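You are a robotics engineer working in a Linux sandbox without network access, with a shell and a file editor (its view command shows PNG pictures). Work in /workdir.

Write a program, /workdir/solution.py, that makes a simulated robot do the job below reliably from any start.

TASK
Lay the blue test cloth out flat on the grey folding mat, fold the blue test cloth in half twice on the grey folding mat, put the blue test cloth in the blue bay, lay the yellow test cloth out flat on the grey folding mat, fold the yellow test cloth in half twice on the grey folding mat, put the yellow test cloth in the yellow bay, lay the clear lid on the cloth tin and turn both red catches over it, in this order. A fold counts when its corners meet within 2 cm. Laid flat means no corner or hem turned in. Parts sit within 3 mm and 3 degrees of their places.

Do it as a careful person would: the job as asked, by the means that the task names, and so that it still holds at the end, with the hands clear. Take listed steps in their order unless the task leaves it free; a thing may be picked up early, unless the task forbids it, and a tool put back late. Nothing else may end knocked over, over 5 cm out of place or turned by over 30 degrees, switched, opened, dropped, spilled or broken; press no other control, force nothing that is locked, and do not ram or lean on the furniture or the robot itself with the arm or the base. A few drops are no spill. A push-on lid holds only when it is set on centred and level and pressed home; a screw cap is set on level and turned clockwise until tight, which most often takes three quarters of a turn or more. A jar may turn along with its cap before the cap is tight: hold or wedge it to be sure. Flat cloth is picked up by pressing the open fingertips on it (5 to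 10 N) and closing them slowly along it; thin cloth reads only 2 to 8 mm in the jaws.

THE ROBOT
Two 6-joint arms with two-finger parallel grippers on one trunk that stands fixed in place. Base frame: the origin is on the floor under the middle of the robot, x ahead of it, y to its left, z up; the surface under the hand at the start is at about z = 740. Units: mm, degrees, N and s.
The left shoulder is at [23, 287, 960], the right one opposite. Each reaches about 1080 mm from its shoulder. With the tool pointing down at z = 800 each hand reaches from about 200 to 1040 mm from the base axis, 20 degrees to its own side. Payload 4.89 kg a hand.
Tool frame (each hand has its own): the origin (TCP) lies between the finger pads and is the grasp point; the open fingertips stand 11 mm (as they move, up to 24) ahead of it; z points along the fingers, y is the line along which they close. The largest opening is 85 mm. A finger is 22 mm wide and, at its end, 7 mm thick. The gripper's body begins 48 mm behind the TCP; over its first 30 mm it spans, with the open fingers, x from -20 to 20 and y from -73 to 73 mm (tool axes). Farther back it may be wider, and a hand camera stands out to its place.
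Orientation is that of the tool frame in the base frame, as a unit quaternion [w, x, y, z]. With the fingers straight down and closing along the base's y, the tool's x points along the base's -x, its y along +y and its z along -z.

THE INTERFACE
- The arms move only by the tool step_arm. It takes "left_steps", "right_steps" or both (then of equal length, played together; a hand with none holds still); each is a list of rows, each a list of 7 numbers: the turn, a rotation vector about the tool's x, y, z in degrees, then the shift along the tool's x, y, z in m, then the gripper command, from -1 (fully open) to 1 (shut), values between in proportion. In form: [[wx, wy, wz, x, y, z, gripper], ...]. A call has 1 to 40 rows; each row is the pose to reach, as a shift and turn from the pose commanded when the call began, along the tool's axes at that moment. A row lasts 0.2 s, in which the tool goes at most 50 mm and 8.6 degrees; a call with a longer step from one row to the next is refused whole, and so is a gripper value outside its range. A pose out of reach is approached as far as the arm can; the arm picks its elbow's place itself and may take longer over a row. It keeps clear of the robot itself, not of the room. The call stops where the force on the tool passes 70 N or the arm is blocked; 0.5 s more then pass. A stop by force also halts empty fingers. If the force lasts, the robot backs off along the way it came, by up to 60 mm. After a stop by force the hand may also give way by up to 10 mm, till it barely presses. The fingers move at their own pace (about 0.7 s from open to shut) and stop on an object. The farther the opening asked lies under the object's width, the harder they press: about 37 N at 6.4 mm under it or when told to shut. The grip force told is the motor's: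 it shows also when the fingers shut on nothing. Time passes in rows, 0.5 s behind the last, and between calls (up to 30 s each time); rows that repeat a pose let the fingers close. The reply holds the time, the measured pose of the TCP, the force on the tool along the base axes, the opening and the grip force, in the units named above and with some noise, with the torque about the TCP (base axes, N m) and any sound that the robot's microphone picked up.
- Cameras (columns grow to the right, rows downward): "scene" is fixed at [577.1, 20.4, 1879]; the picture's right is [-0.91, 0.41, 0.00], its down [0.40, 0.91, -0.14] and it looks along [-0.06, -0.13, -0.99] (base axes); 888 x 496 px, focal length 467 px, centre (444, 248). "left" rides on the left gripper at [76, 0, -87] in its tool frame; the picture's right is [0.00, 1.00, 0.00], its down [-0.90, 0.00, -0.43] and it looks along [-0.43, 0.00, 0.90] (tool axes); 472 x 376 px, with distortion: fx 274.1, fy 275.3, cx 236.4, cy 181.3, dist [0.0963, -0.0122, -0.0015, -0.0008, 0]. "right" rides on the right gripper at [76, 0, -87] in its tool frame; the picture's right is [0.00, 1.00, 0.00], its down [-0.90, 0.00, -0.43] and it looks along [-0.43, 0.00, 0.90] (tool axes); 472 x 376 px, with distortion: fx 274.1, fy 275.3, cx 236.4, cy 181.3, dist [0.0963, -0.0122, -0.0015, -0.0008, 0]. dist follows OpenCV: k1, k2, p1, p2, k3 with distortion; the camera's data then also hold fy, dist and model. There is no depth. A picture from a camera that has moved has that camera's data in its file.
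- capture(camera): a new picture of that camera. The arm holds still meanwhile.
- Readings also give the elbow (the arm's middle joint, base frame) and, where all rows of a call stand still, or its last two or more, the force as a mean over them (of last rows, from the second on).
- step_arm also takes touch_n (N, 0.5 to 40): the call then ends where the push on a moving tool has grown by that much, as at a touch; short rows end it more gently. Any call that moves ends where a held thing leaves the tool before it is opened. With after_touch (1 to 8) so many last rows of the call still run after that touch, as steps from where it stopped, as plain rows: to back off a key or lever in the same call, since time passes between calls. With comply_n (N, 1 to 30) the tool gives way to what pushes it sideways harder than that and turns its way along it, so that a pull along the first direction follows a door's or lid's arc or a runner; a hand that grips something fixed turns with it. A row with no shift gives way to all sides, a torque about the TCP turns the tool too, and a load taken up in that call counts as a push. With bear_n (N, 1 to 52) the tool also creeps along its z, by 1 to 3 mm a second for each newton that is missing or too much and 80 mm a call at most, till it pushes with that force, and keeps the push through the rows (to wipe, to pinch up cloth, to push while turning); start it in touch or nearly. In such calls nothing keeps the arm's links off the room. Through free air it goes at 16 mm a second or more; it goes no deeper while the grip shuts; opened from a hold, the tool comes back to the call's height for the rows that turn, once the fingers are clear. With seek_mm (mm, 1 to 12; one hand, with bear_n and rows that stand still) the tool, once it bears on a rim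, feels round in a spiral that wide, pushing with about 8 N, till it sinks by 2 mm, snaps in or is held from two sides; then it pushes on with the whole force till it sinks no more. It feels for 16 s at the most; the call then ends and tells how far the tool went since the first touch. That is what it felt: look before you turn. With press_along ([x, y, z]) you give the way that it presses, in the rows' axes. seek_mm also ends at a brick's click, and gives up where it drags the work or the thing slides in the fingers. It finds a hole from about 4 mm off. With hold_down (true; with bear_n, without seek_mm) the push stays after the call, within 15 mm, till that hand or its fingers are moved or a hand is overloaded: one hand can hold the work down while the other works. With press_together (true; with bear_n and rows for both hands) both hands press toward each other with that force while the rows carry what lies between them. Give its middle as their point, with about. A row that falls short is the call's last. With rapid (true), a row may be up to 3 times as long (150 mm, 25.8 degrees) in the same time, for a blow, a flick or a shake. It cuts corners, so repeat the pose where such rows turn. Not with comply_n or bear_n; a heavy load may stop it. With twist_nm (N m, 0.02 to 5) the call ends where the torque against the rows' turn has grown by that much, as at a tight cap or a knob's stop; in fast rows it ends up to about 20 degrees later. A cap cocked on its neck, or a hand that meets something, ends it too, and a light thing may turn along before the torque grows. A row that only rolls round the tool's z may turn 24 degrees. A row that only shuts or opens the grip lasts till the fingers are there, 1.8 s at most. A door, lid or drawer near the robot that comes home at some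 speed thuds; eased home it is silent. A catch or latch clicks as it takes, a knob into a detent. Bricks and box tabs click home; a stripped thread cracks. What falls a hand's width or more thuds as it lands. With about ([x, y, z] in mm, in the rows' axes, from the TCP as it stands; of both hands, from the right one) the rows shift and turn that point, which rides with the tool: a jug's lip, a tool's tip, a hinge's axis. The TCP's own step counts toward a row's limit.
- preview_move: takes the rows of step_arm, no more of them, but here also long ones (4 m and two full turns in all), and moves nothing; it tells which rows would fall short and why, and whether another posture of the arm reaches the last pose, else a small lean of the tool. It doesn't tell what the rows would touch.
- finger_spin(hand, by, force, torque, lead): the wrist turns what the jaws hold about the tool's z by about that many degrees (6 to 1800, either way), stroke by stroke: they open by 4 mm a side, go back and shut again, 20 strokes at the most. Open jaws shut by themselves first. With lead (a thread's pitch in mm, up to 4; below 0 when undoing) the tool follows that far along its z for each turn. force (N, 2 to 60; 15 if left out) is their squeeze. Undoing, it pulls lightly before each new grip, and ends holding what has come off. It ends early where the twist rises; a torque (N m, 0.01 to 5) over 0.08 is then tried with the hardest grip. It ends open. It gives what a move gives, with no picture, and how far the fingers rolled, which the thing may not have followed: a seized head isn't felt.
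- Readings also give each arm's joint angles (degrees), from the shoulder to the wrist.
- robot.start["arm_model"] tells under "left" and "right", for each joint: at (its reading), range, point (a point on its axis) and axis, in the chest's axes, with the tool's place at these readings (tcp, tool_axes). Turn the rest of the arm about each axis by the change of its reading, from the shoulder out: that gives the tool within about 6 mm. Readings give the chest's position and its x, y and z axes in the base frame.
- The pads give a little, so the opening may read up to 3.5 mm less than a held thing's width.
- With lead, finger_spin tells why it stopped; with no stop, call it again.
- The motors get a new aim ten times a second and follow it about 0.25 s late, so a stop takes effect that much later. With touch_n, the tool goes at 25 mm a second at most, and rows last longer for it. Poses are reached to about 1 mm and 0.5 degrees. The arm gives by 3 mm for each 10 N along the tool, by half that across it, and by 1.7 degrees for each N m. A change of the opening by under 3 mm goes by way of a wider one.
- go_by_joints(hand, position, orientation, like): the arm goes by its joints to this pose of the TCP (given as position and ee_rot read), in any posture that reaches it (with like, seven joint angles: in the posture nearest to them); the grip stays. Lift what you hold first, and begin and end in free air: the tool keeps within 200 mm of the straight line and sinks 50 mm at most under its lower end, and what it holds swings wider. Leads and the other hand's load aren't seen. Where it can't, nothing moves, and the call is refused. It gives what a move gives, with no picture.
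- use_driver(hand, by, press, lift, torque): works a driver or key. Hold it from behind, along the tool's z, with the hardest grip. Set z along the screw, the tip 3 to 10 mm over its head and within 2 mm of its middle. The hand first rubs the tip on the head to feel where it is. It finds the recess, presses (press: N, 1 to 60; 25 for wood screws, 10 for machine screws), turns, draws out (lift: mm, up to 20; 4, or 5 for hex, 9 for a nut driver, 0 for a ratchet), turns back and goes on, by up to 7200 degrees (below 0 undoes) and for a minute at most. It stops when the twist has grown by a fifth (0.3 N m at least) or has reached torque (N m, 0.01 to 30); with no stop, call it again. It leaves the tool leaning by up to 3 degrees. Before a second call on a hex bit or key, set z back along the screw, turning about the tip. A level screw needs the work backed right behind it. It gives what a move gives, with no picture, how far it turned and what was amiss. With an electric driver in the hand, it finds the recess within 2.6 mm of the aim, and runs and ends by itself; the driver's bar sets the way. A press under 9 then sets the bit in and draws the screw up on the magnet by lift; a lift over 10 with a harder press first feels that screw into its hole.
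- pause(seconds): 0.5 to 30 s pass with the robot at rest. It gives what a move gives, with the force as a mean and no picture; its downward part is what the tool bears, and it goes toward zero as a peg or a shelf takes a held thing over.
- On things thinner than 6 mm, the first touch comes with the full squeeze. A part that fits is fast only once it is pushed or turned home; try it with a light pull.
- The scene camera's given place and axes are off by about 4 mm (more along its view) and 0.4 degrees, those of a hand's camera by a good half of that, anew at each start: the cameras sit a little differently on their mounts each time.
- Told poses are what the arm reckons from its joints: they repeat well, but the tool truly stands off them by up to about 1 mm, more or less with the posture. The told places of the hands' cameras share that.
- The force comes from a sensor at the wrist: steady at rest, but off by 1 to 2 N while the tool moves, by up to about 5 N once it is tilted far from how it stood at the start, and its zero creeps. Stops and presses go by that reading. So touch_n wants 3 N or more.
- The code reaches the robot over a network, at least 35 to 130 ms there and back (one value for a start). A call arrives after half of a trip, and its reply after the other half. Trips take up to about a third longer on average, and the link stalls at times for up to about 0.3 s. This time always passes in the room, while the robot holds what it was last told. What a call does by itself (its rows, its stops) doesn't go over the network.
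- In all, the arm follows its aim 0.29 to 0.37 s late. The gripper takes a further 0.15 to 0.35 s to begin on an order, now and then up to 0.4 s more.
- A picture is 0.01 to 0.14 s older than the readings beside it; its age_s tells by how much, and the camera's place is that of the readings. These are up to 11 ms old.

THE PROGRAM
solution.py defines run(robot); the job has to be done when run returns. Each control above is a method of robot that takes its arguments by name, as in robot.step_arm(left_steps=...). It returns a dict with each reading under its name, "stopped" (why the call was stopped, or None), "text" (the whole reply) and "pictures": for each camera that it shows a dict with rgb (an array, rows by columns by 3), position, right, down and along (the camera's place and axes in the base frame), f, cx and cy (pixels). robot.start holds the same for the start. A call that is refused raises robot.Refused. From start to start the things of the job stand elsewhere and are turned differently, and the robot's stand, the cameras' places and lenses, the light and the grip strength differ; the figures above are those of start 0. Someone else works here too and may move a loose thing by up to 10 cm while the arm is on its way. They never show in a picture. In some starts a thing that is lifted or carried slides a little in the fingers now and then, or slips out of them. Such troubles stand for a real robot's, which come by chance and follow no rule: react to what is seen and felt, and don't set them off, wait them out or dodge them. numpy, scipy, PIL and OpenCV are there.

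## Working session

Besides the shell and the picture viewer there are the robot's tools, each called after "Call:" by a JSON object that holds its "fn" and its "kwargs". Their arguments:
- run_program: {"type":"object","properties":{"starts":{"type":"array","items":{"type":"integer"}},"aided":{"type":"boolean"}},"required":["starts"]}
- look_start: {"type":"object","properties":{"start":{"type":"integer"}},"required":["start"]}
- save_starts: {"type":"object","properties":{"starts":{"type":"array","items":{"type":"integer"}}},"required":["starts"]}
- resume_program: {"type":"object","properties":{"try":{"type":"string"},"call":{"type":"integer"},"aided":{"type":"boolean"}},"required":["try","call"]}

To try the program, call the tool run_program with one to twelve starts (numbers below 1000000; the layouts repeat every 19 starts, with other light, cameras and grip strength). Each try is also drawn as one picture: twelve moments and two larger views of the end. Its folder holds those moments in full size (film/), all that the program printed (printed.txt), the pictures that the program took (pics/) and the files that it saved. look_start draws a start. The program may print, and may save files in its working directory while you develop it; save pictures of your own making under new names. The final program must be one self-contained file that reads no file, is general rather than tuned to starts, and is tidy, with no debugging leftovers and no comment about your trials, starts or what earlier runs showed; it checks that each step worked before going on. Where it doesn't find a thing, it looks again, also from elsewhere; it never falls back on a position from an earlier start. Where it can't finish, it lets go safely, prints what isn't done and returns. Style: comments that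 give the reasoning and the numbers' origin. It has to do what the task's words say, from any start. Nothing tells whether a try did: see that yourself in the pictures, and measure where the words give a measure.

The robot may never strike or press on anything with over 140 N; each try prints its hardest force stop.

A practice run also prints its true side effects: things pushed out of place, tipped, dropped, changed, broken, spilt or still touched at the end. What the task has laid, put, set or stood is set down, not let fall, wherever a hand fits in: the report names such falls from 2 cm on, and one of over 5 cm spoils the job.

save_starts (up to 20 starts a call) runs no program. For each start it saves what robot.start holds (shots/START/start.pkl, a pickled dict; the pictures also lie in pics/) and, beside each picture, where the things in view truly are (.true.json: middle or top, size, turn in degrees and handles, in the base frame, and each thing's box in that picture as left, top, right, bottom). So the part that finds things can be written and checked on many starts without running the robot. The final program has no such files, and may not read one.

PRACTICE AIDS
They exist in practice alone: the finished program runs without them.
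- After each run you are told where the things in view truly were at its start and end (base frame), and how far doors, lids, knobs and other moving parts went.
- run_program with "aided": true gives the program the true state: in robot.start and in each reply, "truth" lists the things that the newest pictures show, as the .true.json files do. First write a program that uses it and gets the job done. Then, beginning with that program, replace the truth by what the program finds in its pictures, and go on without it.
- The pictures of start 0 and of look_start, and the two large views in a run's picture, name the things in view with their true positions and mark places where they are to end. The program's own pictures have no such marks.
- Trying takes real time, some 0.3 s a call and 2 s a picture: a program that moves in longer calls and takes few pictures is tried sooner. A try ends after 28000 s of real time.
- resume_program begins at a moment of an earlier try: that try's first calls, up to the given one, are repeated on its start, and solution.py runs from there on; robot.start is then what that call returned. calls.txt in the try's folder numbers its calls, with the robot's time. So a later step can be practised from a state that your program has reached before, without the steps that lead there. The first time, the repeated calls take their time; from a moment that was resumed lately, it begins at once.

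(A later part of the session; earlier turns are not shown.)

```bash
cd /workdir/dev; sed -n 1,420p p4_cloth.py
```

```text
CLOTH = 274.0        # a flat cloth's side
GIVE = 1 / 3         # mm by which the arm gives for a newton along the tool
TIP = 7.0            # half the width of a finger at its very end, where it is chamfered

# The way down for a cloth that hangs 128 mm: distance to go, height, lean and mm a row. It touches down
# at a shallow angle, so that the layer in front is drawn under and taut instead of sliding ahead.
GLIDE = ((250, 140, 0, 20), (225, 124, 2, 20), (165, 108, 6, 25), (110, 82, 12, 25), (38, 32, 22, 25), (0, 15, 25, 18))


class Grip:
    """Fingers that bear on the cloth `wide` apart round `start` and meet at `end`.

    `step` is how much higher the finger at `end` stands, on top of the layers.
    """

    def __init__(self, start, end, wide, yaw, step=0.0):
        self.start, self.end, self.wide, self.yaw, self.step = start, end, wide, wrap(yaw, 180), step
        self.floor, self.press, self.lean, self.zero = MAT_Z, 1.5, vec(0, 0), 0.0

    def facing(self, yaw):
        """The gripper closes alike after a half turn; take the turn that is nearer to this yaw."""
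        self.yaw = yaw + wrap(self.yaw - yaw, 180)
        return self

    def leaning(self, lean):
        self.lean = lean
        return self

    def feet(self):
        return self.start + np.outer((-1, 1), way(self.yaw + 90)) * (self.wide / 2 + 7)

    def axes(self, gap=0):
        return down(self.yaw, self.lean + unit(self.end - self.start) * np.degrees(self.step / (max(gap, 16) + 7)))

    def pose(self, gap, lift, step=None):
        """The way point at which the lowest fingertip edge is `lift` over the floor."""
        axes = self.axes(gap)
        z = self.floor + lift + (gap / 2 + 5) * abs(axes[2, 1]) + TIP * abs(axes[2, 0])
        return tips(at(self.end + (self.start - self.end) * gap / self.wide, z), axes, gap, step)


def pinch(spot, ridge, wide=45.0):
    """Both fingers on the cloth raise a ridge between them. Only the layer that they touch comes up."""
    return Grip(spot, spot, wide, heading(ridge))


def plough(rim, inward, bite=38.0, step=1.5):
    """One finger holds the cloth down while the other sweeps its rim up from the mat, with all its layers.

    The cloth buckles in waves of 35 mm, so the bite is that much and a little more.
    """
    return Grip(rim + inward * (bite - 12) / 2, rim + inward * bite, bite + 12, heading(inward) + 90, step)


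def flank(corner, side):
    """A plough on the edge ahead of (side 1) or behind (side -1) a jutting point, clear of its tip."""
    along = way(heading(corner.inward) - side * corner.angle / 2)
    return plough(corner.tip + 30 * along, side * left_of(along))


def nip(corner, side=0):
    """A pinch on the top layer behind a jutting point; it lets layers part that a plough would hold together."""
    grip = pinch(corner.tip + 50 * corner.inward, left_of(corner.inward), 50.0)
    grip.press = -2.0
    return grip


class Pair:
    """Two grips shared out between the hands, and the spin that brings the hands side by side."""

    def __init__(self, grips):
        # The left hand takes the grip farther left, or else the nearer one.
        self.grips = dict(zip(HANDS, sorted(grips, key=lambda grip: 0.15 * grip.end[0] - grip.end[1])))
        self.span = self.grips["left"].end - self.grips["right"].end
        self.spin = wrap(90 - heading(self.span))
        choices = [{h: self.grips[h].yaw + extra for h, extra in zip(HANDS, (a, b))} for a in (-180, 0, 180) for b in (-180, 0, 180)]
        self.yaws = min(choices, key=self.awkwardness)

    def room(self, yaws):
        """The least distance between the hands, each seen from above as discs: wrist, knuckles and camera."""
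        offsets, radii = vec((0, 0), (0, 35), (0, -35), (-76, 0)), vec(45, 27, 27, 30)
        least = np.inf
        for moment in ("start", "end"):
            left, right = (getattr(self.grips[h], moment) + offsets @ turn(UP, -yaws[h])[:2, :2] for h in HANDS)
            least = min(least, (np.linalg.norm(left[:, None] - right, axis=-1) - radii[:, None] - radii).min())
        return least

    def awkwardness(self, yaws):
        # Over the mat, the wrists' range is 151 degrees either way from a yaw of 21 toward the other side.
        over = max(abs(SIDE[h] * (yaws[h] + extra) + 21) - 151 for h in HANDS for extra in (0, self.spin))
        return sum(abs(yaws[h] + self.spin / 2) for h in HANDS) + 8 * max(0, 50 - self.room(yaws)) + 50 * max(0, over)

    def fits(self):
        """One behind the other, the hands need 215 mm, since the left wrist stands out between them."""
        return self.room(self.yaws) > 25 and (abs(self.span[1]) > 0.45 * norm(self.span) or norm(self.span) > 215)


class Folder:
    """Spreads, folds and stows one cloth.

    A sharp bend stays in the cloth as a crease, and a creased corner stands up. So grips keep off the corners.
    """

    def __init__(self, arms, bench, colour):
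        self.arms, self.bench, self.colour = arms, bench, colour
        self.mat = Box(bench.mat, 0, MAT_SIZE)
        # Both hands reach best at y = 0; the mat has 70 mm to spare on that side.
        self.middle = bench.mat + vec(0, np.clip(-80 - bench.mat[1], 0, 70))
        self.held = [self.middle]
        self.sense = -1 if colour == "blue" else 1      # along x, from the tin's middle to the cloth's bay
        self.onward = self.sense                        # along x, from the packet's middle to its last fold
        self.random = np.random.default_rng(0)

    def look(self, spot):
        arms = self.arms
        if spot[0] < self.mat.centre[0] + 120:
            pose = eye(at(spot, MAT_Z), 460)
        else:
            pose = eye(at(vec(spot[0], min(spot[1], -20)), MAT_Z), 380, lean=15)
        plan = Plan(arms.view("right", pose, left=self.bench.parked("left")), spot, vec(270, 330), z=MAT_Z + 3, grey=self.bench.grey)
        # The bays are framed in the cloths' colours.
        return find_cloth(plan, self.colour, self.bench.tin.outside(plan.xy) > 8)

    def find(self, first):
        """The cloth's whole outline. Look where it should be, then on the mat and round it."""
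        spots = [first, self.middle] + [self.mat.centre + offset for offset in ((330, 120), (330, -160), (0, 250), (0, -150))]
        for spot in spots:
            for _ in range(3):
                outline = self.look(spot)
                if not outline:
                    break
                if outline.whole:
                    return outline
                spot = outline.centre
            if outline:
                return outline
        raise Trouble(f"the {self.colour} cloth is not in sight")

    def is_free(self, grip):
        """Clear of the tin and the back wall, and no finger has to climb the mat's edge."""
        climbs = self.mat.outside(grip.feet()).max() > -8 and self.mat.outside(grip.end) < 8
        return not climbs and self.bench.tin.outside(grip.feet()).min() > 45 and grip.start[0] < self.mat.centre[0] + 420

    def bear(self, grips, force, above=80):
        """Set the open fingertips on the cloth and find the depth at which they press with this force."""
        arms = self.arms
        for grip in grips.values():
            grip.floor = MAT_Z if self.mat.outside(grip.start) < 0 else TABLE_Z
        if not arms.move({h: [g.pose(g.wide, above), g.pose(g.wide, min(above, 25)), ()] for h, g in grips.items()}):
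            return False
        for hand, grip in grips.items():
            grip.zero = arms.force(hand)[2]
        for attempt in range(4):
            if not arms.move({h: [g.pose(g.wide, -g.press, 9), (), ()] for h, g in grips.items()}, pressed=attempt > 0):
                return False
            if all([self.feel(h, g, force) for h, g in grips.items()]):
                break
        return True

    def feel(self, hand, grip, force):
        """Correct a grip's depth by the force that it bears; False if it does not touch yet."""
        felt = self.arms.force(hand)[2] - grip.zero
        grip.press += 2.0 if felt < 1 else (force - felt) * GIVE
        dbg('FELT', hand, felt)
        return felt >= 1

    def shut(self, grips, ease):
        """Shut the fingers along the cloth and lift it a little; True if every hand holds some.

        Shut fingers are so stiff that they chatter on the mat, so they rise by `ease` as the cloth comes between them.
        """
        arms = self.arms
        shares = [*np.linspace(1, 0, 8), 0, 0]
        for _ in range(3):
            # The fingers follow their order a row later than the arm does.
            rows = {h: [g.pose(g.wide * now, ease * max(0, 1 - now / 0.3) - g.press)[:2] + (g.wide * then,)
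                        for now, then in zip(shares, shares[1:])] for h, g in grips.items()}
            if arms.play(rows, pressed=True) or max(map(arms.gap, grips)) < 5:
                break
            left = max(arms.gap(h) / g.wide for h, g in grips.items())
            shares = [left] + [share for share in shares if share < left - 0.07 or share == 0]
        arms.move({h: [g.pose(0, 20 + max(0, -g.press), 12)] for h, g in grips.items()}, pressed=True)
        dbg('GRIP', *[arms.gap(h) for h in grips])
        return self.holds(grips)

    def reopen(self, grips):
        """Undo pinches: opening along the cloth, the fingers spread their ridge again."""
        self.arms.move({h: [g.pose(0, 3.5 - g.press, 9)] for h, g in grips.items()})
        shares = [*np.linspace(0, 1, 7), 1, 1]
        self.arms.play({h: [g.pose(g.wide * now, 3.5 * max(0, 1 - now / 0.3) + 0.5 - g.press)[:2] + (g.wide * then,)
                            for now, then in zip(shares, shares[1:])] for h, g in grips.items()}, pressed=True)
        self.arms.move({h: [g.pose(g.wide, 70, 20)] for h, g in grips.items()}, pressed=True)

    def holds(self, hands):
        """Empty fingers read under 1 mm."""
        return min(map(self.arms.gap, hands)) > 1.0

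    def take(self, grips, force=6.0):
        return self.bear(grips, force) and self.shut(grips, force * GIVE + 1.5)

    def release(self, hands, onward=vec(0, 0), gap=28):
        """Open, and leave the way that the gripped hem is to fall."""
        places = {h: self.arms.pos(h) + at(30 * onward, 0) for h in hands}
        self.arms.move({h: [(None, None, gap), (), (place + 20 * UP, None, None, 20), (place + 70 * UP,)] for h, place in places.items()})

    def draw_out(self, hand, grip):
        """Hang the cloth from one grip and draw it out along the mat; a true corner then trails."""
        end = self.middle + vec(0, -165 if hand == "right" else -100)
        if self.take({hand: grip}):
            # The cloth's diagonal is 390 mm long.
            self.arms.move({hand: [(at(grip.end + 60 * unit(self.middle - grip.end), 1000),), (at(end + vec(30, 370), 1130), down()), (), (),
                                   tips(at(end, 765), down(0, vec(0, 20)), 0, 35)]})
            self.held = [end]
        self.release([hand], vec(0, -1))

    def fetch(self, outline, grasp):
        """Draw the cloth out by a jutting point, best one that looks like a corner."""
        options = []
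        for corner, side, hand in itertools.product(outline.corners, (1, -1), HANDS):
            grip = grasp(corner, side)
            # Pointing down, a hand reaches 925 mm from its arm's base axis.
            reach = norm(grip.start - vec(60, 420 * SIDE[hand]))
            cost = abs(corner.angle - 85) + 0.1 * reach + 10 * max(0, reach - 890) + 200 * (not self.is_free(grip))
            cost += 0.6 * max(0, 60 - corner.edges[side < 0]) + 40 * (hand == "left")
            options.append((cost + 25 * self.random.random(), hand, grip))
        _, hand, grip = min(options, key=lambda option: option[0])
        if hand == "left":
            self.arms.go("right", *self.bench.parked("right"))
        self.draw_out(hand, grip)

    def unfold(self, outline):
        """Open a poor fold by its top layer, near the corner where the layers lie loose."""
        loose = outline.points[np.argmax(outline.points @ vec(-self.onward, 1))]
        grip = nip(Corner(0, loose, unit(outline.centre - loose), 90, None))
        if self.mat.outside(grip.feet()).max() < -8:
            self.draw_out("right", grip)

    def along_hem(self, outline, first, last):
        """Grips on the hem that runs counterclockwise between two corners, 27 mm from its ends."""
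        along = unit(last - first)
        return [plough(spot - left_of(along) * outline.depth(spot), left_of(along)) for spot in (first + 27 * along, last - 27 * along)]

    def choose(self, outline, grasp):
        """Two grips to hang the cloth from, best the ends of a hem.

        What hung lowest last time was free to fall open, so true corners and hems are likeliest there.
        """
        def trailing(place):
            if len(self.held) == 1:
                return norm(place - self.held[0])
            return abs(cross(unit(self.held[1] - self.held[0]), place - self.held[0]))

        farthest = max(trailing(point) for point in outline.points[::5])
        options = []
        if outline.area > 0.84 * CLOTH ** 2:
            quad = outline.quad()
            for side, (length, stray, _) in enumerate(zip(*outline.flaws())):
                ends = quad[side], quad[(side + 1) % 4]
                score = 1.5 * trailing(np.mean(ends, 0)) / farthest - max(0, abs(length - CLOTH) - 5) / 14 - stray / 8
                options.append((score + 5, self.along_hem(outline, *ends), 'quad'))

        def genuine(corner):
            share = trailing(corner.tip) / farthest
            square = np.exp(-((corner.angle - 90) / 28) ** 2) * (0.5 + 0.5 * min(1, min(corner.edges) / 70))
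            return np.log(square * (1.0 if share > 0.9 else 0.7 if share > 0.4 else 0.4) + 0.03)

        for first in outline.corners:
            for last in outline.corners:
                count = (last.index - first.index) % len(outline.points)
                chord = norm(last.tip - first.tip)
                if not 0 < count <= len(outline.points) / 2:
                    continue
                arc = outline.arc(first.index, first.index + count)
                score = genuine(first) + genuine(last) - 1.4 * (chord > CLOTH + 20) - 0.7 * (2 * count > CLOTH + 38)
                if -36 < chord - CLOTH < 18 and np.abs(cross(arc - arc[0], unit(arc[-1] - arc[0]))).max() < 14 and min(first.angle, last.angle) > 65:
                    options.append((score + 1 - (grasp is nip), self.along_hem(outline, first.tip, last.tip), 'hem'))
                short = min(0, chord - 240) / 50 if outline.area > 0.65 * CLOTH ** 2 else min(0, chord - 220) / 100
                for one, two in itertools.product((1, -1), repeat=2):
                    # The edges that face each other are the likeliest to be one hem.
                    crooked = (max(0, 50 - first.edges[one < 0]) + max(0, 50 - last.edges[two < 0])) / 60
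                    options.append((score + short - crooked + 0.2 * (one - two - 2), [grasp(first, one), grasp(last, two)], 'points' if grasp is flank else 'nips'))

        # A little chance keeps a stubborn shape from meeting the same grips again.
        for _, grips, kind in sorted(options, key=lambda option: 0.2 * self.random.normal() - option[0]):
            pair = Pair(grips)
            if pair.fits() and all(map(self.is_free, grips)):
                dbg('CHOICE', kind, 'room', pair.room(pair.yaws))
                return pair
        return None

    def spread(self, outline, pair, flip):
        """Hang the cloth taut between the hands and draw it down onto the mat, the same face up."""
        arms, yaws, spin = self.arms, pair.yaws, pair.spin
        middle, half = pair.grips["right"].end + pair.span / 2, norm(pair.span) / 2 - 4
        ahead = vec(np.sign(cross(pair.span, outline.centre - middle)) * (-1 if flip else 1), 0)
        dbg('PAIR', middle, pair.span, 'spin', spin, 'ahead', ahead[0], *yaws.values())
        # It hangs over the edge of the mat that its lower hem is to lie at, as far as the arms allow.
        start = vec(np.clip(self.middle[0] - 190 * ahead[0], 250, 745), self.middle[1])
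        if not self.take({h: g.facing(yaws[h]) for h, g in pair.grips.items()}):
            return self.release(HANDS)
        lift = {h: [(at(middle + share * (start - middle) + SIDE[h] * half * way(90 - spin * (1 - share)), z), down(yaws[h] + spin * share))
                    for share, z in ((0, 850), (0.15, 950), (0.4, 1020), (0.7, 1045), (1, 1045))] for h in HANDS}
        if not arms.move(lift) and norm((arms.pos("left") + arms.pos("right")) / 2 - at(start, 1045)) > 30:
            arms.move({h: [(at(arms.pos(h), 800),)] for h in HANDS})
            return self.release(HANDS)

        def pull():
            return (arms.force("right")[1] - arms.force("left")[1]) / 2

        for _ in range(3):
            if pull() > 0.75 or not self.holds(HANDS) or arms.move(
                    {h: [(at(start + vec(0, SIDE[h] * 180), 1045), None, None, 3.5)] for h in HANDS}, touch_n=3):
                break
        half = (arms.pos("left")[1] - arms.pos("right")[1]) / 2 - np.clip(1 + 1.2 * pull(), 0, 6)
        dbg('WIDTH', 2 * half, pull(), *map(arms.gap, HANDS))
        end = self.middle + ahead * (CLOTH / 2 - 22)

        def pose(hand, place, z, step=None):
            return tips(at(place + vec(0, SIDE[hand] * half), z), down(yaws[hand] + spin), 0, step)

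        # A call ends where one hand loses the cloth; the other still lays it down.
        for _ in range(3):
            if arms.move({h: [pose(h, start, min(1000, arms.pos(h)[2])), pose(h, end - 40 * ahead, 800, 35), pose(h, end, 775, 20),
                              pose(h, end, MAT_Z + 12, 10)] for h in HANDS}) or max(map(arms.gap, HANDS)) < 1:
                break
            start = (arms.pos("left") + arms.pos("right"))[:2] / 2
        self.held = [end + vec(0, SIDE[h] * half) for h in HANDS]
        self.release(HANDS, ahead)

    def smooth(self, outline):
        """Slide the cloth by the hem that trailed, so that the hem that was held rolls out from under it."""
        quad = outline.quad()
        first, last = max(zip(quad, np.roll(quad, -1, 0)), key=lambda ends: norm(np.mean(ends, 0) - np.mean(self.held, 0)))
        along = unit(last - first)
        inward = left_of(along)
        spots = first + 50 * along, last - 50 * along
        grips = Pair([pinch(spot + inward * (16 - outline.depth(spot)), inward, 50).facing(0) for spot in spots]).grips
        room = -self.mat.outside(np.array(spots)).max() if abs(inward[0]) > 0.7 else 0
        if room > 30 and self.bear(grips, 5.0):
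            poses = {h: g.pose(g.wide, -g.press)[0] for h, g in grips.items()}
            shift = at(-inward * min(room - 15, 42), 0)
            self.arms.move({h: [(p,), (p + shift + vec(0, 1.5 * SIDE[h], 0), None, None, 8), (), (p + shift + 40 * UP, None, None, 20)]
                            for h, p in poses.items()}, pressed=True)

    def wipe(self, outline):
        """Stroke outward along the hem with the worst corner, so that a tip that lies on top is turned out."""
        quad = outline.quad()
        ends = quad[[0, 1]] if outline.flaws()[2].argmax() < 2 else quad[[3, 2]]
        along = unit(ends[0] - ends[1])
        inward = left_of(along) * np.sign(left_of(along) @ (quad.mean(0) - ends[0]))
        grips = {h: pinch(end - 64 * SIDE[h] * along + 13 * inward, inward, 40).facing(0) for h, end in zip(HANDS, ends)}
        for grip in grips.values():
            grip.press = -1.0
        if self.bear(grips, 2.5):
            poses = {h: g.pose(g.wide, -g.press)[0] for h, g in grips.items()}
            shifts = {h: at(58 * SIDE[h] * along - 9 * inward, 0) for h in HANDS}
            self.arms.move({h: [(p,), (p + shifts[h], None, None, 8), (), (p + shifts[h] + 40 * UP, None, None, 20)] for h, p in poses.items()}, pressed=True)

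    def is_spread(self, outline):
        """A hem turned in takes 17 mm or more off a side."""
        lengths, strays, cuts = outline.flaws()
        dbg('FLAWS', outline.area / CLOTH ** 2 * 100, lengths, strays, cuts)
        return outline.area > 0.96 * CLOTH ** 2 and np.abs(lengths - CLOTH).max() < 14 and self.mat.outside(outline.points).max() < -5

    def is_flat(self, outline, cut):
        """A corner turned in takes 12 mm or more off its tip."""
        lengths, strays, cuts = outline.flaws()
        return self.is_spread(outline) and outline.area > 0.975 * CLOTH ** 2 and np.abs(lengths - CLOTH).max() < 11 and strays.max() < 7.5 and cuts.max() < cut

    def flatten(self, outline):
        before, stuck, irons = 0.0, 0, 0
        for lay in range(16):
            tell(self.colour, f'it{lay}')
            if not self.is_flat(outline, 9) and outline.area > 0.88 * CLOTH ** 2 and len(self.held) == 2:
                self.smooth(outline)
                outline = self.find(self.middle)
                tell(self.colour, 'smooth')
            flip = False
            if self.is_spread(outline):
                irons += 1
                if not self.is_flat(outline, 10):
                    self.wipe(outline)
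                    outline = self.find(self.middle)
                    tell(self.colour, 'iron')
                if self.is_flat(outline, 10 if irons < 3 else 16):
                    return outline
                flip = outline.flaws()[2].max() > 10
            enough(self.arms)
            share = outline.area / CLOTH ** 2
            stuck, before = (stuck + 1) % 3 if share < min(before + 0.04, 0.86) else 0, share
            grasp = nip if stuck else flank
            pair = self.choose(outline, grasp) if self.mat.outside(outline.centre) < 0 and stuck < 2 else None
            if pair:
                if flip: dbg('FLIP')
                self.spread(outline, pair, flip)
            else:
                dbg('FETCH', stuck)
                self.fetch(outline, grasp if self.mat.outside(outline.centre) < 0 else flank)
                before = 0.0
            outline = self.find(self.middle)
        raise Trouble(f"the {self.colour} cloth does not lie flat")

    def is_folded(self, outline, size):
        """Whether the outline is a clean rectangle of this size along x and y, on the mat."""
        lengths, strays, cuts = outline.flaws()
        dbg('QUAD', outline.area / CLOTH ** 2 * 100, lengths, strays, cuts)
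        return np.abs(lengths - np.tile(size[::-1], 2)).max() < 10 and strays.max() < 6.5 and cuts.max() < 17

    def fold_once(self, flat):
        """Lift the cloth by its middle line, so that the halves hang evenly, and lay it down toward the tin."""
        arms = self.arms
        quad = flat.quad()
        near, far = quad[:2].mean(0), quad[2:].mean(0)
        along = unit(far - near)
        grips = {"left": pinch(near + 12 * along, along).facing(0), "right": pinch(far - 12 * along, along).facing(0)}
        if not self.take(grips):
            self.release(HANDS)
            return False
        half = norm(far - near) / 2 - 12
```

```bash
cd /workdir/dev; sed -n 420,667p p4_cloth.py; cat d0.py f2.py z_log.py mk.sh
```

```text
        half = norm(far - near) / 2 - 12
        top = MAT_Z + CLOTH / 2 + 15
        goal = self.middle + vec(-12, -70)

        def pose(hand, place, z, yaw=0, tilt=0, step=None):
            return tips(at(place - SIDE[hand] * half * way(yaw), z), down(yaw, vec(0, tilt)), 0, step)

        arms.move({h: [pose(h, (near + far) / 2, MAT_Z + 85, heading(along), 0, 25), pose(h, (near + far) / 2, top, heading(along), 0, 25),
                       pose(h, goal + vec(0, 225), top, 0, 0, 30), pose(h, goal + vec(0, 165), MAT_Z + 122, 0, 4, 25),
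                       pose(h, goal + vec(0, 110), MAT_Z + 85, 0, 12, 25), pose(h, goal + vec(0, 40), MAT_Z + 32, 0, 22, 25),
                       pose(h, goal, MAT_Z + 14, 0, 25, 18)] for h in HANDS})
        self.release(HANDS, vec(0, -1), 24)
        self.held = [goal + vec(-half, 0), goal + vec(half, 0)]
        return True

    def see_hems(self, picture, rim, inward, aside):
        """How far inside `rim` the strip's lower and upper hem lie where two fingers are to land.

        Seen at a slant, the upper hem is a dark line on the lower layer; without one, it covers the lower hem.
        """
        plan = Plan(picture, rim, vec(60, 60), z=MAT_Z + 1.2, mm=0.5, grey=self.bench.grey)
        depths = np.arange(-20, 30, 0.5)
        lower, upper = [], []
        for finger in (-aside, aside):
            lines = rim + np.outer(finger + np.arange(-6, 7), left_of(inward))[:, None] + np.outer(depths, inward)
            cloth = plan.sample(plan.cloth_colour(self.colour), lines).mean(0)
            lower.append(depths[np.argmax(cloth > (cloth[:10].mean() + cloth[-20:].mean()) / 2)])
            dimming = -ndimage.gaussian_filter1d(plan.sample(plan.light, lines).mean(0), 1.5, order=1)
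            dimming *= (depths > lower[-1] + 2) & (depths < lower[-1] + 22)
            upper.append(depths[dimming.argmax()] if dimming.max() > 0.035 else lower[-1])
            dbg('HEM', lower[-1], depths[dimming.argmax()], round(dimming.max() * 1000))
        return max(lower), min(upper)

    def land_on_hem(self, rim, inward, crease):
        """Set the left hand's fingers on the lower layer of the strip's open side; their grip, or None.

        A pinch takes only the layer that it touches and those on it. So, while the right hand holds the crease,
        the fingertips' inner edges draw the top layer back, and they rock over onto their outer edges.
        """
        arms = self.arms
        grip = pinch(rim, inward).facing(-90)

        def edge_at(depth, lean):
            grip.start = grip.end = rim + (depth + TIP * np.cos(np.radians(lean))) * inward
            return grip.leaning(lean * inward).pose(grip.wide, -grip.press, 4)

        edge_at(5, 15)
        lower, upper = self.see_hems(arms.view("left", grip.pose(grip.wide, 14), right=crease.pose(crease.wide, 25)), rim, inward, 24)
        tell(self.colour, 'hover')
        grip.press = -1.0
        depth = lower - 4.5
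        edge_at(depth, -6)
        if not (self.bear({"right": crease}, 6.0, 25) and self.bear({"left": grip}, 3.5, 14)):
            return None
        for _ in range(3):
            arms.move({"left": [edge_at(depth, -6), edge_at(lower + 4.5, -6), (), ()]}, pressed=True)
            depth, (lower, upper) = lower + 4.5, self.see_hems(arms.look("left"), rim, inward, 12)
            tell(self.colour, 'drag')
            if lower + 4.5 < depth + 1.2:
                break
        dbg('BARE', upper - lower, depth - lower)
        level = edge_at(depth, 0)
        grip.press += 2.0
        arms.move({"left": [level, edge_at(depth, 25), (), ()]}, pressed=True)
        self.feel("left", grip, 6.0)
        return grip

    def fold_again(self, strip):
        """Lift the strip by its middle line and lay it down along x; False if it was left lying."""
        arms = self.arms
        quad = strip.quad()
        vertex, rim = quad[1:3].mean(0), (quad[0] + quad[3]) / 2
        inward = left_of(unit(quad[0] - quad[3]))
        # At the crease both layers are one.
        grips = {"right": pinch(vertex - 8 * inward, inward).facing(90).leaning(-3 * inward)}
        arms.move({"right": [(at(vertex + 60 * inward, 900), grips["right"].axes(), 45)], "left": [tips(at(rim, 850), down(-90), 45)]})
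        grips["left"] = self.land_on_hem(rim, inward, grips["right"])
        if not grips["left"]:
            self.release(HANDS)
            return False
        # A bunch reads over 5.5 mm.
        if not (self.shut(grips, 2) and max(map(arms.gap, HANDS)) < 5.5):
            self.reopen(grips)
            return False
        middle, half = (grips["left"].end + grips["right"].end) / 2, norm(grips["left"].end - grips["right"].end) / 2
        self.onward = OPT['first'] * self.sense
        onward = vec(self.onward, 0)
        goal = self.middle + vec(75 * self.onward, -20)

        def pose(hand, place, z, yaw=90, tilt=0, step=None):
            lean = -way(yaw) * (grips[hand].lean @ inward) - onward * tilt
            return tips(at(place + SIDE[hand] * half * way(yaw), MAT_Z + z), down(-SIDE[hand] * 90 + yaw - 90, lean), 0, step)

        yaw = heading(-inward)
        arms.move({h: [pose(h, middle, 70, yaw, 0, 20), pose(h, middle, 148, yaw, 0, 20), pose(h, goal - 235 * onward, 148, 90, 0, 30), (), ()]
                   + [pose(h, goal - to_go * onward, z, 90, tilt, step) for to_go, z, tilt, step in GLIDE] for h in HANDS})
        self.release(HANDS, 0.5 * onward, 24)
        return True

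    def fold_twice(self, flat):
        """False if the strip after the first fold is not true, or the second one could not be begun."""
        if self.fold_once(flat):
            for _ in range(3):
                strip = self.find(self.middle)
                tell(self.colour, 'fold1')
                if not self.is_folded(strip, vec(CLOTH + 2, CLOTH / 2)):
                    break
                if self.fold_again(strip):
                    return True
        return False

    def scoop(self, packet):
        """Hang the packet from the middle of its last fold; how far it hangs, or None.

        Only one leaning finger touches the mat. It turns the fold up against the other, with the inner layers.
        """
        arms = self.arms
        quad = packet.quad()
        first, last = quad[2:] if self.onward > 0 else quad[:2]
        inward = left_of(unit(last - first))
        rim = (first + last) / 2
        rim = rim - packet.depth(rim) * inward
        bite, lean, wide = {'A': (17, 18, 50), 'D': (24, 25, 60)}[OPT['hold']]
        grip = Grip(rim + (bite - 12) * inward, rim + bite * inward, wide, heading(inward) + 90).facing(90).leaning(lean * inward)
        grip.press = -2.0
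        arms.move({"right": [grip.pose(wide, 100), grip.pose(wide, 20), grip.pose(wide, 2, 9), ()]})
        hang = 140 - bite
        if self.shut({"right": grip}, 2) and arms.move({"right": [
                tips(at(grip.end + 0.4 * hang * inward, MAT_Z + 0.8 * hang), down(grip.yaw), 0, 20),
                tips(at(grip.end + 0.8 * hang * inward, MAT_Z + hang + 35), down(grip.yaw), 0, 25), (), ()]}):
            return hang
        self.release(["right"])
        return None

    def hangs_well(self):
        """With all its layers held, the packet is a stiff, slim blade; without the inner ones, a limp bag."""
        arms = self.arms
        picture, place = arms.look("right"), arms.pos("right")
        tell(self.colour, 'carry')
        plan = Plan(picture, place, vec(110, 110), z=place[2] - tip_length(0), grey=self.bench.grey)
        found = blobs(tidy((plan.cloth_colour(self.colour) > 0.45) & plan.seen, 5, 3), 200)
        if not found:
            return False
        along, across = ((plan.xy[found[0]] - place[:2]) @ arms.rot("right")[:2, :2]).T
        dbg('HANG', along.max(), np.ptp(across), found[0].sum(), arms.gap("right"))
        return along.max() > 62 and np.ptp(across) < 70

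    def lay_again(self, hang):
        self.onward *= OPT['flip']
        onward = vec(self.onward, 0)
        goal = self.middle + vec(70 * self.onward, -20)

        def pose(to_go, z, tilt, step):
            return tips(at(goal - to_go * onward, MAT_Z + z), down(90, -onward * tilt), 0, step)

        self.arms.move({"right": [pose(235, hang + 25, 0, 30), (), ()] + [pose(to_go, z + (hang - 128) * (z - 15) / 115, tilt, step) for to_go, z, tilt, step in GLIDE]})
        self.release(["right"], 0.5 * onward, 24)

    def bay(self, sense):
        tin = self.bench.tin
        return Box(tin.centre + 90 * sense * way(tin.yaw), tin.yaw, (174, 174))

    def lay_in_bay(self, hang):
        """Draw the hanging packet into its bay over the wall between the bays, which makes it trail."""
        arms = self.arms
        if not arms.go("right", at(arms.pos("right"), 960), down(90, vec(0, -TIN_LEAN))):
            return
        self.bench.see_tin(90, 0)
        dbg('TIN', self.bench.tin.centre, self.bench.tin.yaw)
        bay = self.bay(self.sense)

        def pose(ahead, z, lean=0, step=25):
            # The lean shifts the packet's middle toward the wall.
            place = bay.centre + ahead * self.sense * way(bay.yaw) + vec(0, 8)
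            return tips(at(place, z), down(90 + bay.yaw, vec(self.sense * lean, -TIN_LEAN)), 0, step)

        end = hang - 69
        arms.move({"right": [pose(-115, WALL_Z + hang + 25, 0, 30), (), (), pose(-105, WALL_Z + hang - 8, 0, 20), pose(-40, WALL_Z + 0.55 * hang),
                             pose(end - 22, 785, 4, 18), pose(end, 764, 6, 12), ()]})
        place = arms.pos("right")
        arms.move({"right": [(None, None, 24), (), (place + vec(4 * self.sense, 0, 35), None, None, 12), (place + vec(0, 30, 130),)]})

    def is_stowed(self):
        """The cloth covers the bay's middle, shows no edge there and hangs over no wall."""
        bay = self.bay(self.sense)
        picture = self.arms.view("right", eye(at(bay.centre, 744), 230, -90, TIN_LEAN))
        tell(self.colour, 'bay')
        dbg('BAY', bay.centre, bay.yaw)
        floor, top = (Plan(picture, bay.centre, vec(130, 130), z=z, grey=self.bench.grey) for z in (747, WALL_Z))
        middle = bay.outside(floor.xy) < -40
        cover = (floor.cloth_colour(self.colour)[middle] > 0.45).mean()
        edge = ndimage.gaussian_gradient_magnitude(floor.light, 1.5)[middle].max()
        spill = bay.outside(top.xy[tidy((top.cloth_colour(self.colour) > 0.45) & top.seen, 3, 5)]).max(initial=0)
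        dbg('STOWED', cover * 100, edge * 100, spill)
        return cover > 0.97 and edge < 0.1 and spill < 12

    def fish(self):
        """Draw the cloth out onto the mat if it lies in the tin."""
        for _ in range(3):
            picture = self.bench.see_tin()[2]
            plan = Plan(picture, self.bench.tin.centre, vec(200, 120), z=750, grey=self.bench.grey)
            depth = ndimage.distance_transform_edt(tidy((plan.cloth_colour(self.colour) > 0.45) & plan.seen, 5, 3))
            # The open fingers need 50 mm to each wall. A bay's frame is only 14 mm wide.
            depth *= (self.bay(self.sense).outside(plan.xy) < -50) + 0.7 * (self.bay(-self.sense).outside(plan.xy) < -50)
            if depth.max() < 14:
                return
            grip = pinch(plan.xy.reshape(-1, 2)[depth.argmax()], vec(0, 1)).facing(-90).leaning(vec(0, -TIN_LEAN))
            grip.press = -11.0
            self.draw_out("right", grip)

    def stow(self):
        """Put the packet in its bay; False if it has to be folded anew.

        The second fold leaves slack in the outer layers. It falls out while the packet hangs from the middle
        of that fold, so the packet is first laid on the mat once more, and is judged then.
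        """
        for lay in range(6):
            packet = self.find(self.middle)
            tell(self.colour, 'relay' if lay else 'fold2')
            vary(self)
            good = self.is_folded(packet, vec(140, 140))
            if not 0.2 < packet.area / CLOTH ** 2 < 0.29:
                break
            hang = self.scoop(packet)
            if not hang:
                continue
            if (self.hangs_well() or True) and lay >= 3:
                self.lay_in_bay(hang)
                if self.is_stowed():
                    return True
                self.fish()
                break
            self.lay_again(hang)
        return False

    def deal_with(self, heap):
        outline = self.find(heap)
        for _ in range(6):
            vary(self)
            if self.fold_twice(self.flatten(outline)) and self.stow():
                return
            dbg('REDO')
            enough(self.arms)
            outline = self.find(self.middle)
            if outline.area < 0.6 * CLOTH ** 2 and len(self.held) == 2:
                self.unfold(outline)
                outline = self.find(self.middle)
        raise Trouble(f"the {self.colour} cloth does not fold well")
OPT = {}
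def tell(name, tag=''):
    t = TRUTH.get(name + ' test cloth')
    if t: dbg('TRUE', tag, name, np.array(t['own_corners']), str(t['lies_open']), t['top_z'])
def enough(arms):
    if arms.state['time_s'] > LIMIT: raise Trouble('time')
LIMIT = 520
RNG = []
def vary(f):
    pick = lambda *v: v[RNG[0].integers(len(v))]
    f.random = RNG[0]
    OPT.update(first=pick(1, -1), flip=pick(1, -1), hold=pick('A', 'D'))
    dbg('KW', *[f'{k}={v}' for k, v in OPT.items()])
def run(robot):
    a = Arms(robot); b = Bench(a)
    RNG.append(np.random.default_rng(int(abs(a.pos('right').sum() * 100) + 1000 * robot.start['pictures']['scene']['f'])))
    b.survey(); b.see_tin(); b.clear_mat()
    for colour, off in (('blue', (315, 140)), ('yellow', (340, -130))):
        enough(a)
        f = Folder(a, b, colour); f.deal_with(b.mat + off)
    if a.state['time_s'] < 600:
        dbg('FISH'); f.fish(); f.find(f.middle); tell('yellow', 'fished'); Folder(a, b, 'blue').is_stowed()


# ---- development wrapper ----
import json as _json, time as _time, sys as _sys, traceback as _tb
TRUTH = {}
_LOG = None
def dbg(*a):
    _LOG.write(' '.join(str(np.round(x, 1).tolist()) if isinstance(x, (np.ndarray, float, np.floating)) else str(x) for x in a) + '\n'); _LOG.flush()
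class _Spy:
    def __init__(s, robot):
        s._r = robot; s.start = robot.start; s.Refused = robot.Refused; s.n = 0; s.t0 = _time.time(); s.pics = []
        s._truth(robot.start)
    def _truth(s, rep):
        t = rep.get('truth') or []
        t = t['things'] if isinstance(t, dict) else t
        for o in t: TRUTH[o['name']] = o
        return t
    def __getattr__(s, name):
        f = getattr(s._r, name)
        def call(**kw):
            rep = f(**kw); s.n += 1
            t = s._truth(rep)
            opt = {k: v for k, v in kw.items() if not k.endswith('_steps')}
            hs = [h for h in ('left', 'right') if h + '_steps' in kw]
            n = len(kw[hs[0] + '_steps']) if hs else ''
            line = f"[{s.n} {_time.time()-s.t0:.0f}s t={rep.get('time_s')}] {name} {n} {opt or ''}"
            for h in hs: line += f" {h[0]}:{rep[h+'_position']} F{rep[h+'_ft_force']} T{rep[h+'_ft_torque'][:2]} g{rep[h+'_finger_gap']}/{rep[h+'_gripper_force']}"
            if rep.get('stopped'): line += ' STOP ' + rep['stopped'][:70]
            for l in rep.get('text', '').split('\n'):
                if l and not l.startswith(('left_', 'right_', 'time_s', 'chest', 'stops so', 'stopped in', 'left joints', 'right joints', 'truth')) and name != 'capture': line += ' | ' + l[:200]
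            dbg(line)
            if name == 'capture':
                import pickle
                p = dict(rep['pictures'][kw['camera']]); p['png'] = cv2.imencode('.png', p.pop('rgb'))[1]
                with open('caps.pkl', 'ab') as fh:
                    pickle.dump(dict(n=s.n, camera=kw['camera'], pic=p, truth={o['name']: o for o in t}, state={k: v for k, v in rep.items() if k not in ('pictures', 'truth', 'text')}), fh)
            return rep
        return call
_run = run
def run(robot):
    global _LOG
    _LOG = open('log.txt', 'w')
    try:
        _run(_Spy(robot))
    except Exception:
        dbg(_tb.format_exc()); print('EXC', _tb.format_exc()[-200:])
#!/bin/bash
cd /workdir/dev; cat "$@" z_log.py > ../solution.py; python3 -c "import ast;ast.parse(open('../solution.py').read())"; date
```

```bash
cd /workdir/dev; cat p2_see.py
```

```text
# Sizes and heights of the things, in mm, as measured in the hand cameras' pictures and by touch.
MAT_SIZE = (366, 476)
RIM_SIZE, RIM_Z = (350, 170), 744.0          # the grey rim under the lid's plate; it sinks into the tin
HANDLE = (60, 18)
SEATED_HANDLE_Z = 802.0                      # the handle's mid-height with the lid on the tin
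KNOB_SPAN, KNOB_Z = 384.0, 804.0
KNOB_OFFSET = 3.0                            # a knob's middle lies off its pivot, toward its tongue


class Plan:
    """A picture redrawn as seen from above on the level plane z: columns run along x, rows along y."""

    def __init__(self, picture, centre, half, z=MAT_Z, mm=1.0, grey=(1.0, 1.0, 1.0)):
        self.origin, self.mm = np.asarray(centre[:2], float) - half, mm
        x, y = np.meshgrid(*[self.origin[i] + np.arange(0, 2 * half[i], mm) for i in (0, 1)])
        pixels = picture.project(np.stack([x, y, np.full_like(x, z)], -1)).astype(np.float32)
        height, width = picture.rgb.shape[:2]
        self.seen = np.all((pixels >= 1) & (pixels <= (width - 2, height - 2)), -1)
        # A hand camera's open fingers fill the lower corners of its picture and its palm the lower rim.
        across, low = np.moveaxis((pixels - picture.matrix[:2, 2]) / picture.matrix[0, 0], -1, 0)
        self.seen &= (low < 0.62) & ((np.abs(across) < 0.32) | (low < 0.10 + 0.65 * np.maximum(0, np.abs(across) - 0.47)))
        rgb = cv2.GaussianBlur(picture.rgb.astype(np.float32), (0, 0), 0.6) * (np.mean(grey) / np.float32(grey))
        self.rgb = cv2.remap(rgb.astype(np.float32), pixels[..., 0], pixels[..., 1], cv2.INTER_LINEAR)
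        self.xy = np.stack([x, y], -1)
        # Log ratios against green do not change with shade; the offset calms the noise in the dark.
        logs = np.log(self.rgb + 6)
        self.red, self.blue = logs[..., 0] - logs[..., 1], logs[..., 2] - logs[..., 1]
        self.light = logs.mean(-1)

    def places(self, pixels):
        return self.origin + np.asarray(pixels, float) * self.mm

    def sample(self, image, places):
        pixels = (np.asarray(places, float) - self.origin) / self.mm
        return ndimage.map_coordinates(image.astype(np.float32), [pixels[..., 1], pixels[..., 0]], order=1)

    def dark_lines(self, width):
        """How much darker each place is than what lies on both sides of it, within that many mm."""
        light = np.where(self.seen, self.light, 0).astype(np.float32)
        return cv2.morphologyEx(light, cv2.MORPH_BLACKHAT, disc(width / self.mm)) * self.seen

    def cloth_colour(self, colour):
        """About 1 on that cloth and 0 or less on mat and wood.

        Against grey, (red, blue) is (-0.3, 0.35) on the blue cloth, (0.16, -0.75) on the yellow one
        and (0.2, -0.33) on wood.
        """
        if colour == "blue":
            return (self.blue - self.red) / 0.7
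        return (-self.blue - 1.5 * np.maximum(self.red, 0)) / 0.5


def blobs(mask, least):
    """The connected parts of a mask with at least that many pixels, largest first."""
    count, labels, stats, _ = cv2.connectedComponentsWithStats(mask.astype(np.uint8))
    order = sorted(range(1, count), key=lambda i: -stats[i, cv2.CC_STAT_AREA])
    return [labels == i for i in order if stats[i, cv2.CC_STAT_AREA] >= least]


def disc(size):
    return cv2.getStructuringElement(cv2.MORPH_ELLIPSE, (int(size) | 1,) * 2)


def tidy(mask, close, open_):
    mask = cv2.morphologyEx(mask.astype(np.uint8), cv2.MORPH_OPEN, disc(open_))
    return ndimage.binary_fill_holes(cv2.morphologyEx(mask, cv2.MORPH_CLOSE, disc(close)))


def cross(a, b):
    return a[..., 0] * b[..., 1] - a[..., 1] * b[..., 0]


class Box:
    """A level rectangle: its centre, the heading of its length, and its length and width."""

    def __init__(self, centre, yaw, size):
        self.centre, self.yaw, self.size = np.asarray(centre, float), float(yaw), np.asarray(size, float)

    def normals(self, sides):
        return way(self.yaw + 90 * sides).T

    def corners(self):
        return cv2.boxPoints((tuple(self.centre), tuple(self.size), self.yaw)).astype(float)

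    def outside(self, places):
        """How far places lie beyond the sides; below 0 inside."""
        return (np.abs((places - self.centre) @ turn(UP, self.yaw)[:2, :2]) - self.size / 2).max(-1)

    def misfit(self, places, sides):
        return ((places - self.centre) * self.normals(sides)).sum(1) - self.size[sides % 2] / 2

    def trace(self, plan, image, reach, least, order):
        """Places within `reach` of the sides where the image (order 0) or its outward slope (order 1) peaks."""
        sides = np.repeat(np.arange(4), 30)
        normals = self.normals(sides)
        along = np.tile(np.linspace(-0.46, 0.46, 30), 4) * self.size[1 - sides % 2]
        feet = self.centre + normals * self.size[sides % 2, None] / 2 + self.normals(sides + 1) * along[:, None]
        lines = feet[:, None] + normals[:, None] * np.arange(-reach, reach, 0.25)[:, None]
        profiles = ndimage.gaussian_filter1d(plan.sample(image, lines), 6, axis=1, order=order) * 4 ** order
        good = (profiles.max(1) > least) & (plan.sample(plan.seen, lines).min(1) > 0.9)
        return lines[np.arange(len(lines)), profiles.argmax(1)][good], sides[good]

    def fitted(self, places, sides):
        """The rectangle that fits the traced places best, and how many of each side's agree with it.

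        A camera's scale may be off by a percent or two, so the size may give that much.
        """
        def box(values):
            return Box(values[:2], values[2], self.size * (1 + values[3] / 100))

        best = box(optimize.least_squares(lambda v: np.r_[box(v).misfit(places, sides), v[3]],
                                          [*self.centre, self.yaw, 0], loss="soft_l1").x)
        return best, np.bincount(sides[np.abs(best.misfit(places, sides)) < 3], minlength=4)


def best_box(plan, image, size, rings, yaws):
    """Where a pattern of nested rectangles (growth in mm, weight) matches a plan's image best."""
    half = int(np.hypot(*size) / 2 / plan.mm) + 6
    best = -np.inf, None
    for yaw in yaws:
        pattern = np.zeros((2 * half + 1,) * 2, np.float32)
        for growth, weight in rings:
            ring = Box((half, half), yaw, (np.asarray(size) + growth) / plan.mm).corners()
            cv2.polylines(pattern, [np.int32(ring * 16)], True, weight, shift=4)
        score = cv2.filter2D(image.astype(np.float32), -1, pattern / np.abs(pattern).sum(), borderType=cv2.BORDER_CONSTANT)
        _, most, _, pixel = cv2.minMaxLoc(score)
        if most > best[0]:
            best = most, Box(plan.places(pixel), yaw, size)
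    return best[1]


def mat_edges(picture, mat):
    """Places on the mat's edges near this guess: outward, grey gives way to wood there."""
    plan = Plan(picture, mat.centre, mat.size / 2 + 40)
    return mat.trace(plan, plan.red - plan.blue, 12, 0.02, 1)


def find_mat(picture):
    plan = Plan(picture, picture.position, vec(480, 480), mm=3)
    # Clipping keeps the strong colours of the cloths and the tin's frames from outweighing the wood.
    wood = plan.red - plan.blue
    wood = np.clip(wood - np.median(wood[plan.seen]), -0.5, 0.5) * plan.seen
    guess = best_box(plan, wood, MAT_SIZE, ((8, 1), (-8, -1)), np.arange(-6, 6.1, 1.5))
    mat, support = guess.fitted(*mat_edges(picture, guess))
    return mat if np.sort(support)[1] >= 12 else None


def find_lid(picture, centre, half):
    """The lid on the table, by its rim: the clear plate hardly shows, and the handle may shine like the mat."""
    plan = Plan(picture, centre, half, z=RIM_Z, mm=2)
    lines = cv2.GaussianBlur(np.minimum(plan.dark_lines(14), 0.2), (0, 0), 1.2)
    guess = best_box(plan, lines, RIM_SIZE, ((0, 2), (-24, -1), (24, -1)), np.arange(-90, 90, 2.0))
    plan = Plan(picture, guess.centre, vec(220, 220), z=RIM_Z)
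    lid, support = guess.fitted(*guess.trace(plan, plan.dark_lines(14), 8, 0.03, 0))
    return lid if np.sort(support)[1] >= 10 and support.sum() >= 60 else None


def block(plan, picture, mask, z, height):
    """Centre, heading, length and width of the upright block at mid-height z that has this silhouette."""
    places = plan.xy[mask]
    centre = places.mean(0)
    # Seen from the side, the block's height smears the silhouette along the line of sight.
    smear = (centre - picture.position[:2]) / (picture.position[2] - z) * height
    spreads, axes = np.linalg.eigh(np.cov(places.T) - np.outer(smear, smear) / 12)
    return Box(centre, wrap(heading(axes[:, 1]), 180), np.sqrt(12 * np.abs(spreads[::-1])))


class Catch:
    """A catch as its knob shows it. Open, the tongue points to the mat; `sense` is the way that it turns to shut."""

    def __init__(self, knob, sense, tin_yaw):
        self.sense = sense
        self.angle = wrap(sense * (knob.yaw - tin_yaw - 90) - 45, 180) + 45
        self.pivot = knob.centre - KNOB_OFFSET * way(tin_yaw + 90 + sense * self.angle)


def find_catches(picture, grey):
    """The front and the back catch, or None."""
    plan = Plan(picture, picture.position, vec(420, 420), z=KNOB_Z, grey=grey)
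    # Against grey the knobs have a red ratio near 1; wood and yellow stay under 0.3.
    knobs = [block(plan, picture, mask, KNOB_Z, 16) for mask in blobs((plan.red > 0.5) & plan.seen, 120)[:4]]
    for front in knobs:
        for back in knobs:
            span = back.centre - front.centre
            if span[0] > 0 and abs(norm(span) - KNOB_SPAN) < 15:
                return Catch(front, -1, heading(span)), Catch(back, 1, heading(span))
    return None


def find_handles(picture):
    """Black bars of the size of the lid's handle, placed as if the lid lay on the tin."""
    plan = Plan(picture, picture.position[:2] - vec(0, 160), vec(300, 230), z=SEATED_HANDLE_Z, mm=1.0)
    bars = [block(plan, picture, mask, SEATED_HANDLE_Z, 26) for mask in blobs(tidy(plan.dark_lines(45) > 0.5, 9, 3), 500)]
    return [bar for bar in bars if 45 < bar.size[0] < 72 and bar.size[1] < 36]


def locate_handle(first, second):
    """The middle of the handle in space and its heading, from two pictures; None if they show none."""
    for one in find_handles(first):
        for two in find_handles(second):
            rays = [at(bar.centre, SEATED_HANDLE_Z) - seen.position for bar, seen in ((one, first), (two, second))]
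            lengths = np.linalg.lstsq(np.c_[rays[0], -rays[1]], second.position - first.position, rcond=None)[0]
            ends = [seen.position + length * ray for seen, length, ray in zip((first, second), lengths, rays)]
            if norm(ends[0] - ends[1]) < 5 and 752 < ends[0][2] < 845:
                return (ends[0] + ends[1]) / 2, one.yaw + wrap(two.yaw - one.yaw, 180) / 2
    return None


class Corner:
    """A jutting point of an outline: its tip, the way into the cloth, its angle and its two straight edges."""

    def __init__(self, index, tip, inward, angle, edges):
        self.index, self.tip, self.inward, self.angle, self.edges = index, tip, inward, angle, edges


class Outline:
    """The rim of a cloth as seen from above, counterclockwise, a point every 2 mm."""

    def __init__(self, plan, mask):
        pixels = max(cv2.findContours(mask.astype(np.uint8), cv2.RETR_EXTERNAL, cv2.CHAIN_APPROX_NONE)[0], key=len)[:, 0]
        points = ndimage.gaussian_filter1d(plan.places(pixels), 2.0, axis=0, mode="wrap")
        if cross(points, np.roll(points, -1, 0)).sum() < 0:
            points = points[::-1]
        ring = np.vstack([points, points[:1]])
        along = np.r_[0, np.cumsum(np.linalg.norm(np.diff(ring, axis=0), axis=1))]
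        self.points = np.stack([np.interp(np.arange(0, along[-1], 2.0), along, ring[:, i]) for i in (0, 1)], -1)
        self.area = mask.sum() * plan.mm ** 2
        self.centre = plan.xy[mask].mean(0)
        self.whole = bool(plan.seen[ndimage.binary_dilation(mask, iterations=3)].all()
                          and not (mask[[0, -1]].any() or mask[:, [0, -1]].any()))
        self.corners = self.find_corners()

    def arc(self, first, last):
        return self.points[np.arange(first, last + np.sign(last - first), np.sign(last - first)) % len(self.points)]

    def depth(self, place):
        """How far a place lies inside the rim."""
        return cv2.pointPolygonTest(self.points.astype(np.float32), tuple(map(float, place)), True)

    def nearest(self, place):
        return int(np.argmin(np.linalg.norm(self.points - place, axis=1)))

    def quad(self):
        """The corners of the four straight sides that fit the rim: near left, near right, far right, far left."""
        centre, _, yaw = cv2.minAreaRect(self.points.astype(np.float32))
        lines = []
        for side in range(4):
            outward = way(wrap(yaw, 90) + 90 + 90 * side)
            out, along = (self.points - centre) @ outward, (self.points - centre) @ left_of(outward)
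            chosen = (out > 0.6 * out.max()) & (np.abs(along) < 0.8 * np.abs(along).max())
            slope, offset = np.polyfit(along[chosen], out[chosen], 1) if chosen.sum() > 5 else (0, out.max())
            lines.append((outward - np.clip(slope, -0.5, 0.5) * left_of(outward), offset))
        return np.array([centre + np.linalg.solve(*zip(lines[i], lines[(i + 1) % 4])) for i in range(4)])

    def flaws(self):
        """The quad's side lengths, how far the rim strays from each side, and how much of each corner is missing."""
        quad = self.quad()
        ahead = np.roll(quad, -1, 0)
        strays = [max(abs(self.depth(start + share * (end - start))) for share in np.linspace(0.1, 0.9, 25)) for start, end in zip(quad, ahead)]
        return np.linalg.norm(ahead - quad, axis=1), np.array(strays), np.array([-self.depth(corner) for corner in quad])

    def angles(self, span):
        ahead, behind = (np.roll(self.points, -k, 0) - self.points for k in (span, -span))
        return np.degrees(np.arctan2(cross(ahead, behind), (ahead * behind).sum(1))) % 360

    def straight(self, index, sense):
        """How far the rim runs from a corner, one way, before it bends by more than 3 mm."""
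        length = 0.0
        for count in range(8, len(self.points) // 2, 2):
            arc = self.arc(index + 3 * sense, index + count * sense)
            if np.abs(cross(arc - arc[0], unit(arc[-1] - arc[0]))).max() > 3 + 0.015 * count:
                break
            length = norm(arc[-1] - self.points[index])
        return length

    def find_corners(self):
        sharp = 0.6 * self.angles(8) + 0.4 * self.angles(16)
        corners = []
        for index in np.flatnonzero((sharp == ndimage.minimum_filter1d(sharp, 21, mode="wrap")) & (sharp < 150)):
            ways = [unit(np.diff(self.arc(index + 3 * s, index + 15 * s)[[0, -1]], axis=0)[0]) for s in (1, -1)]
            angle = (heading(ways[1]) - heading(ways[0])) % 360
            corners.append(Corner(index, self.points[index], way(heading(ways[0]) + angle / 2), angle,
                                  [self.straight(index, s) for s in (1, -1)]))
        return corners


def find_cloth(plan, colour, allowed=True):
    """The outline of the largest patch of that colour, or None."""
    found = blobs(tidy((plan.cloth_colour(colour) > 0.45) & plan.seen & allowed, 9, 3), 5000 / plan.mm ** 2)
    return Outline(plan, found[0]) if found else None
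```

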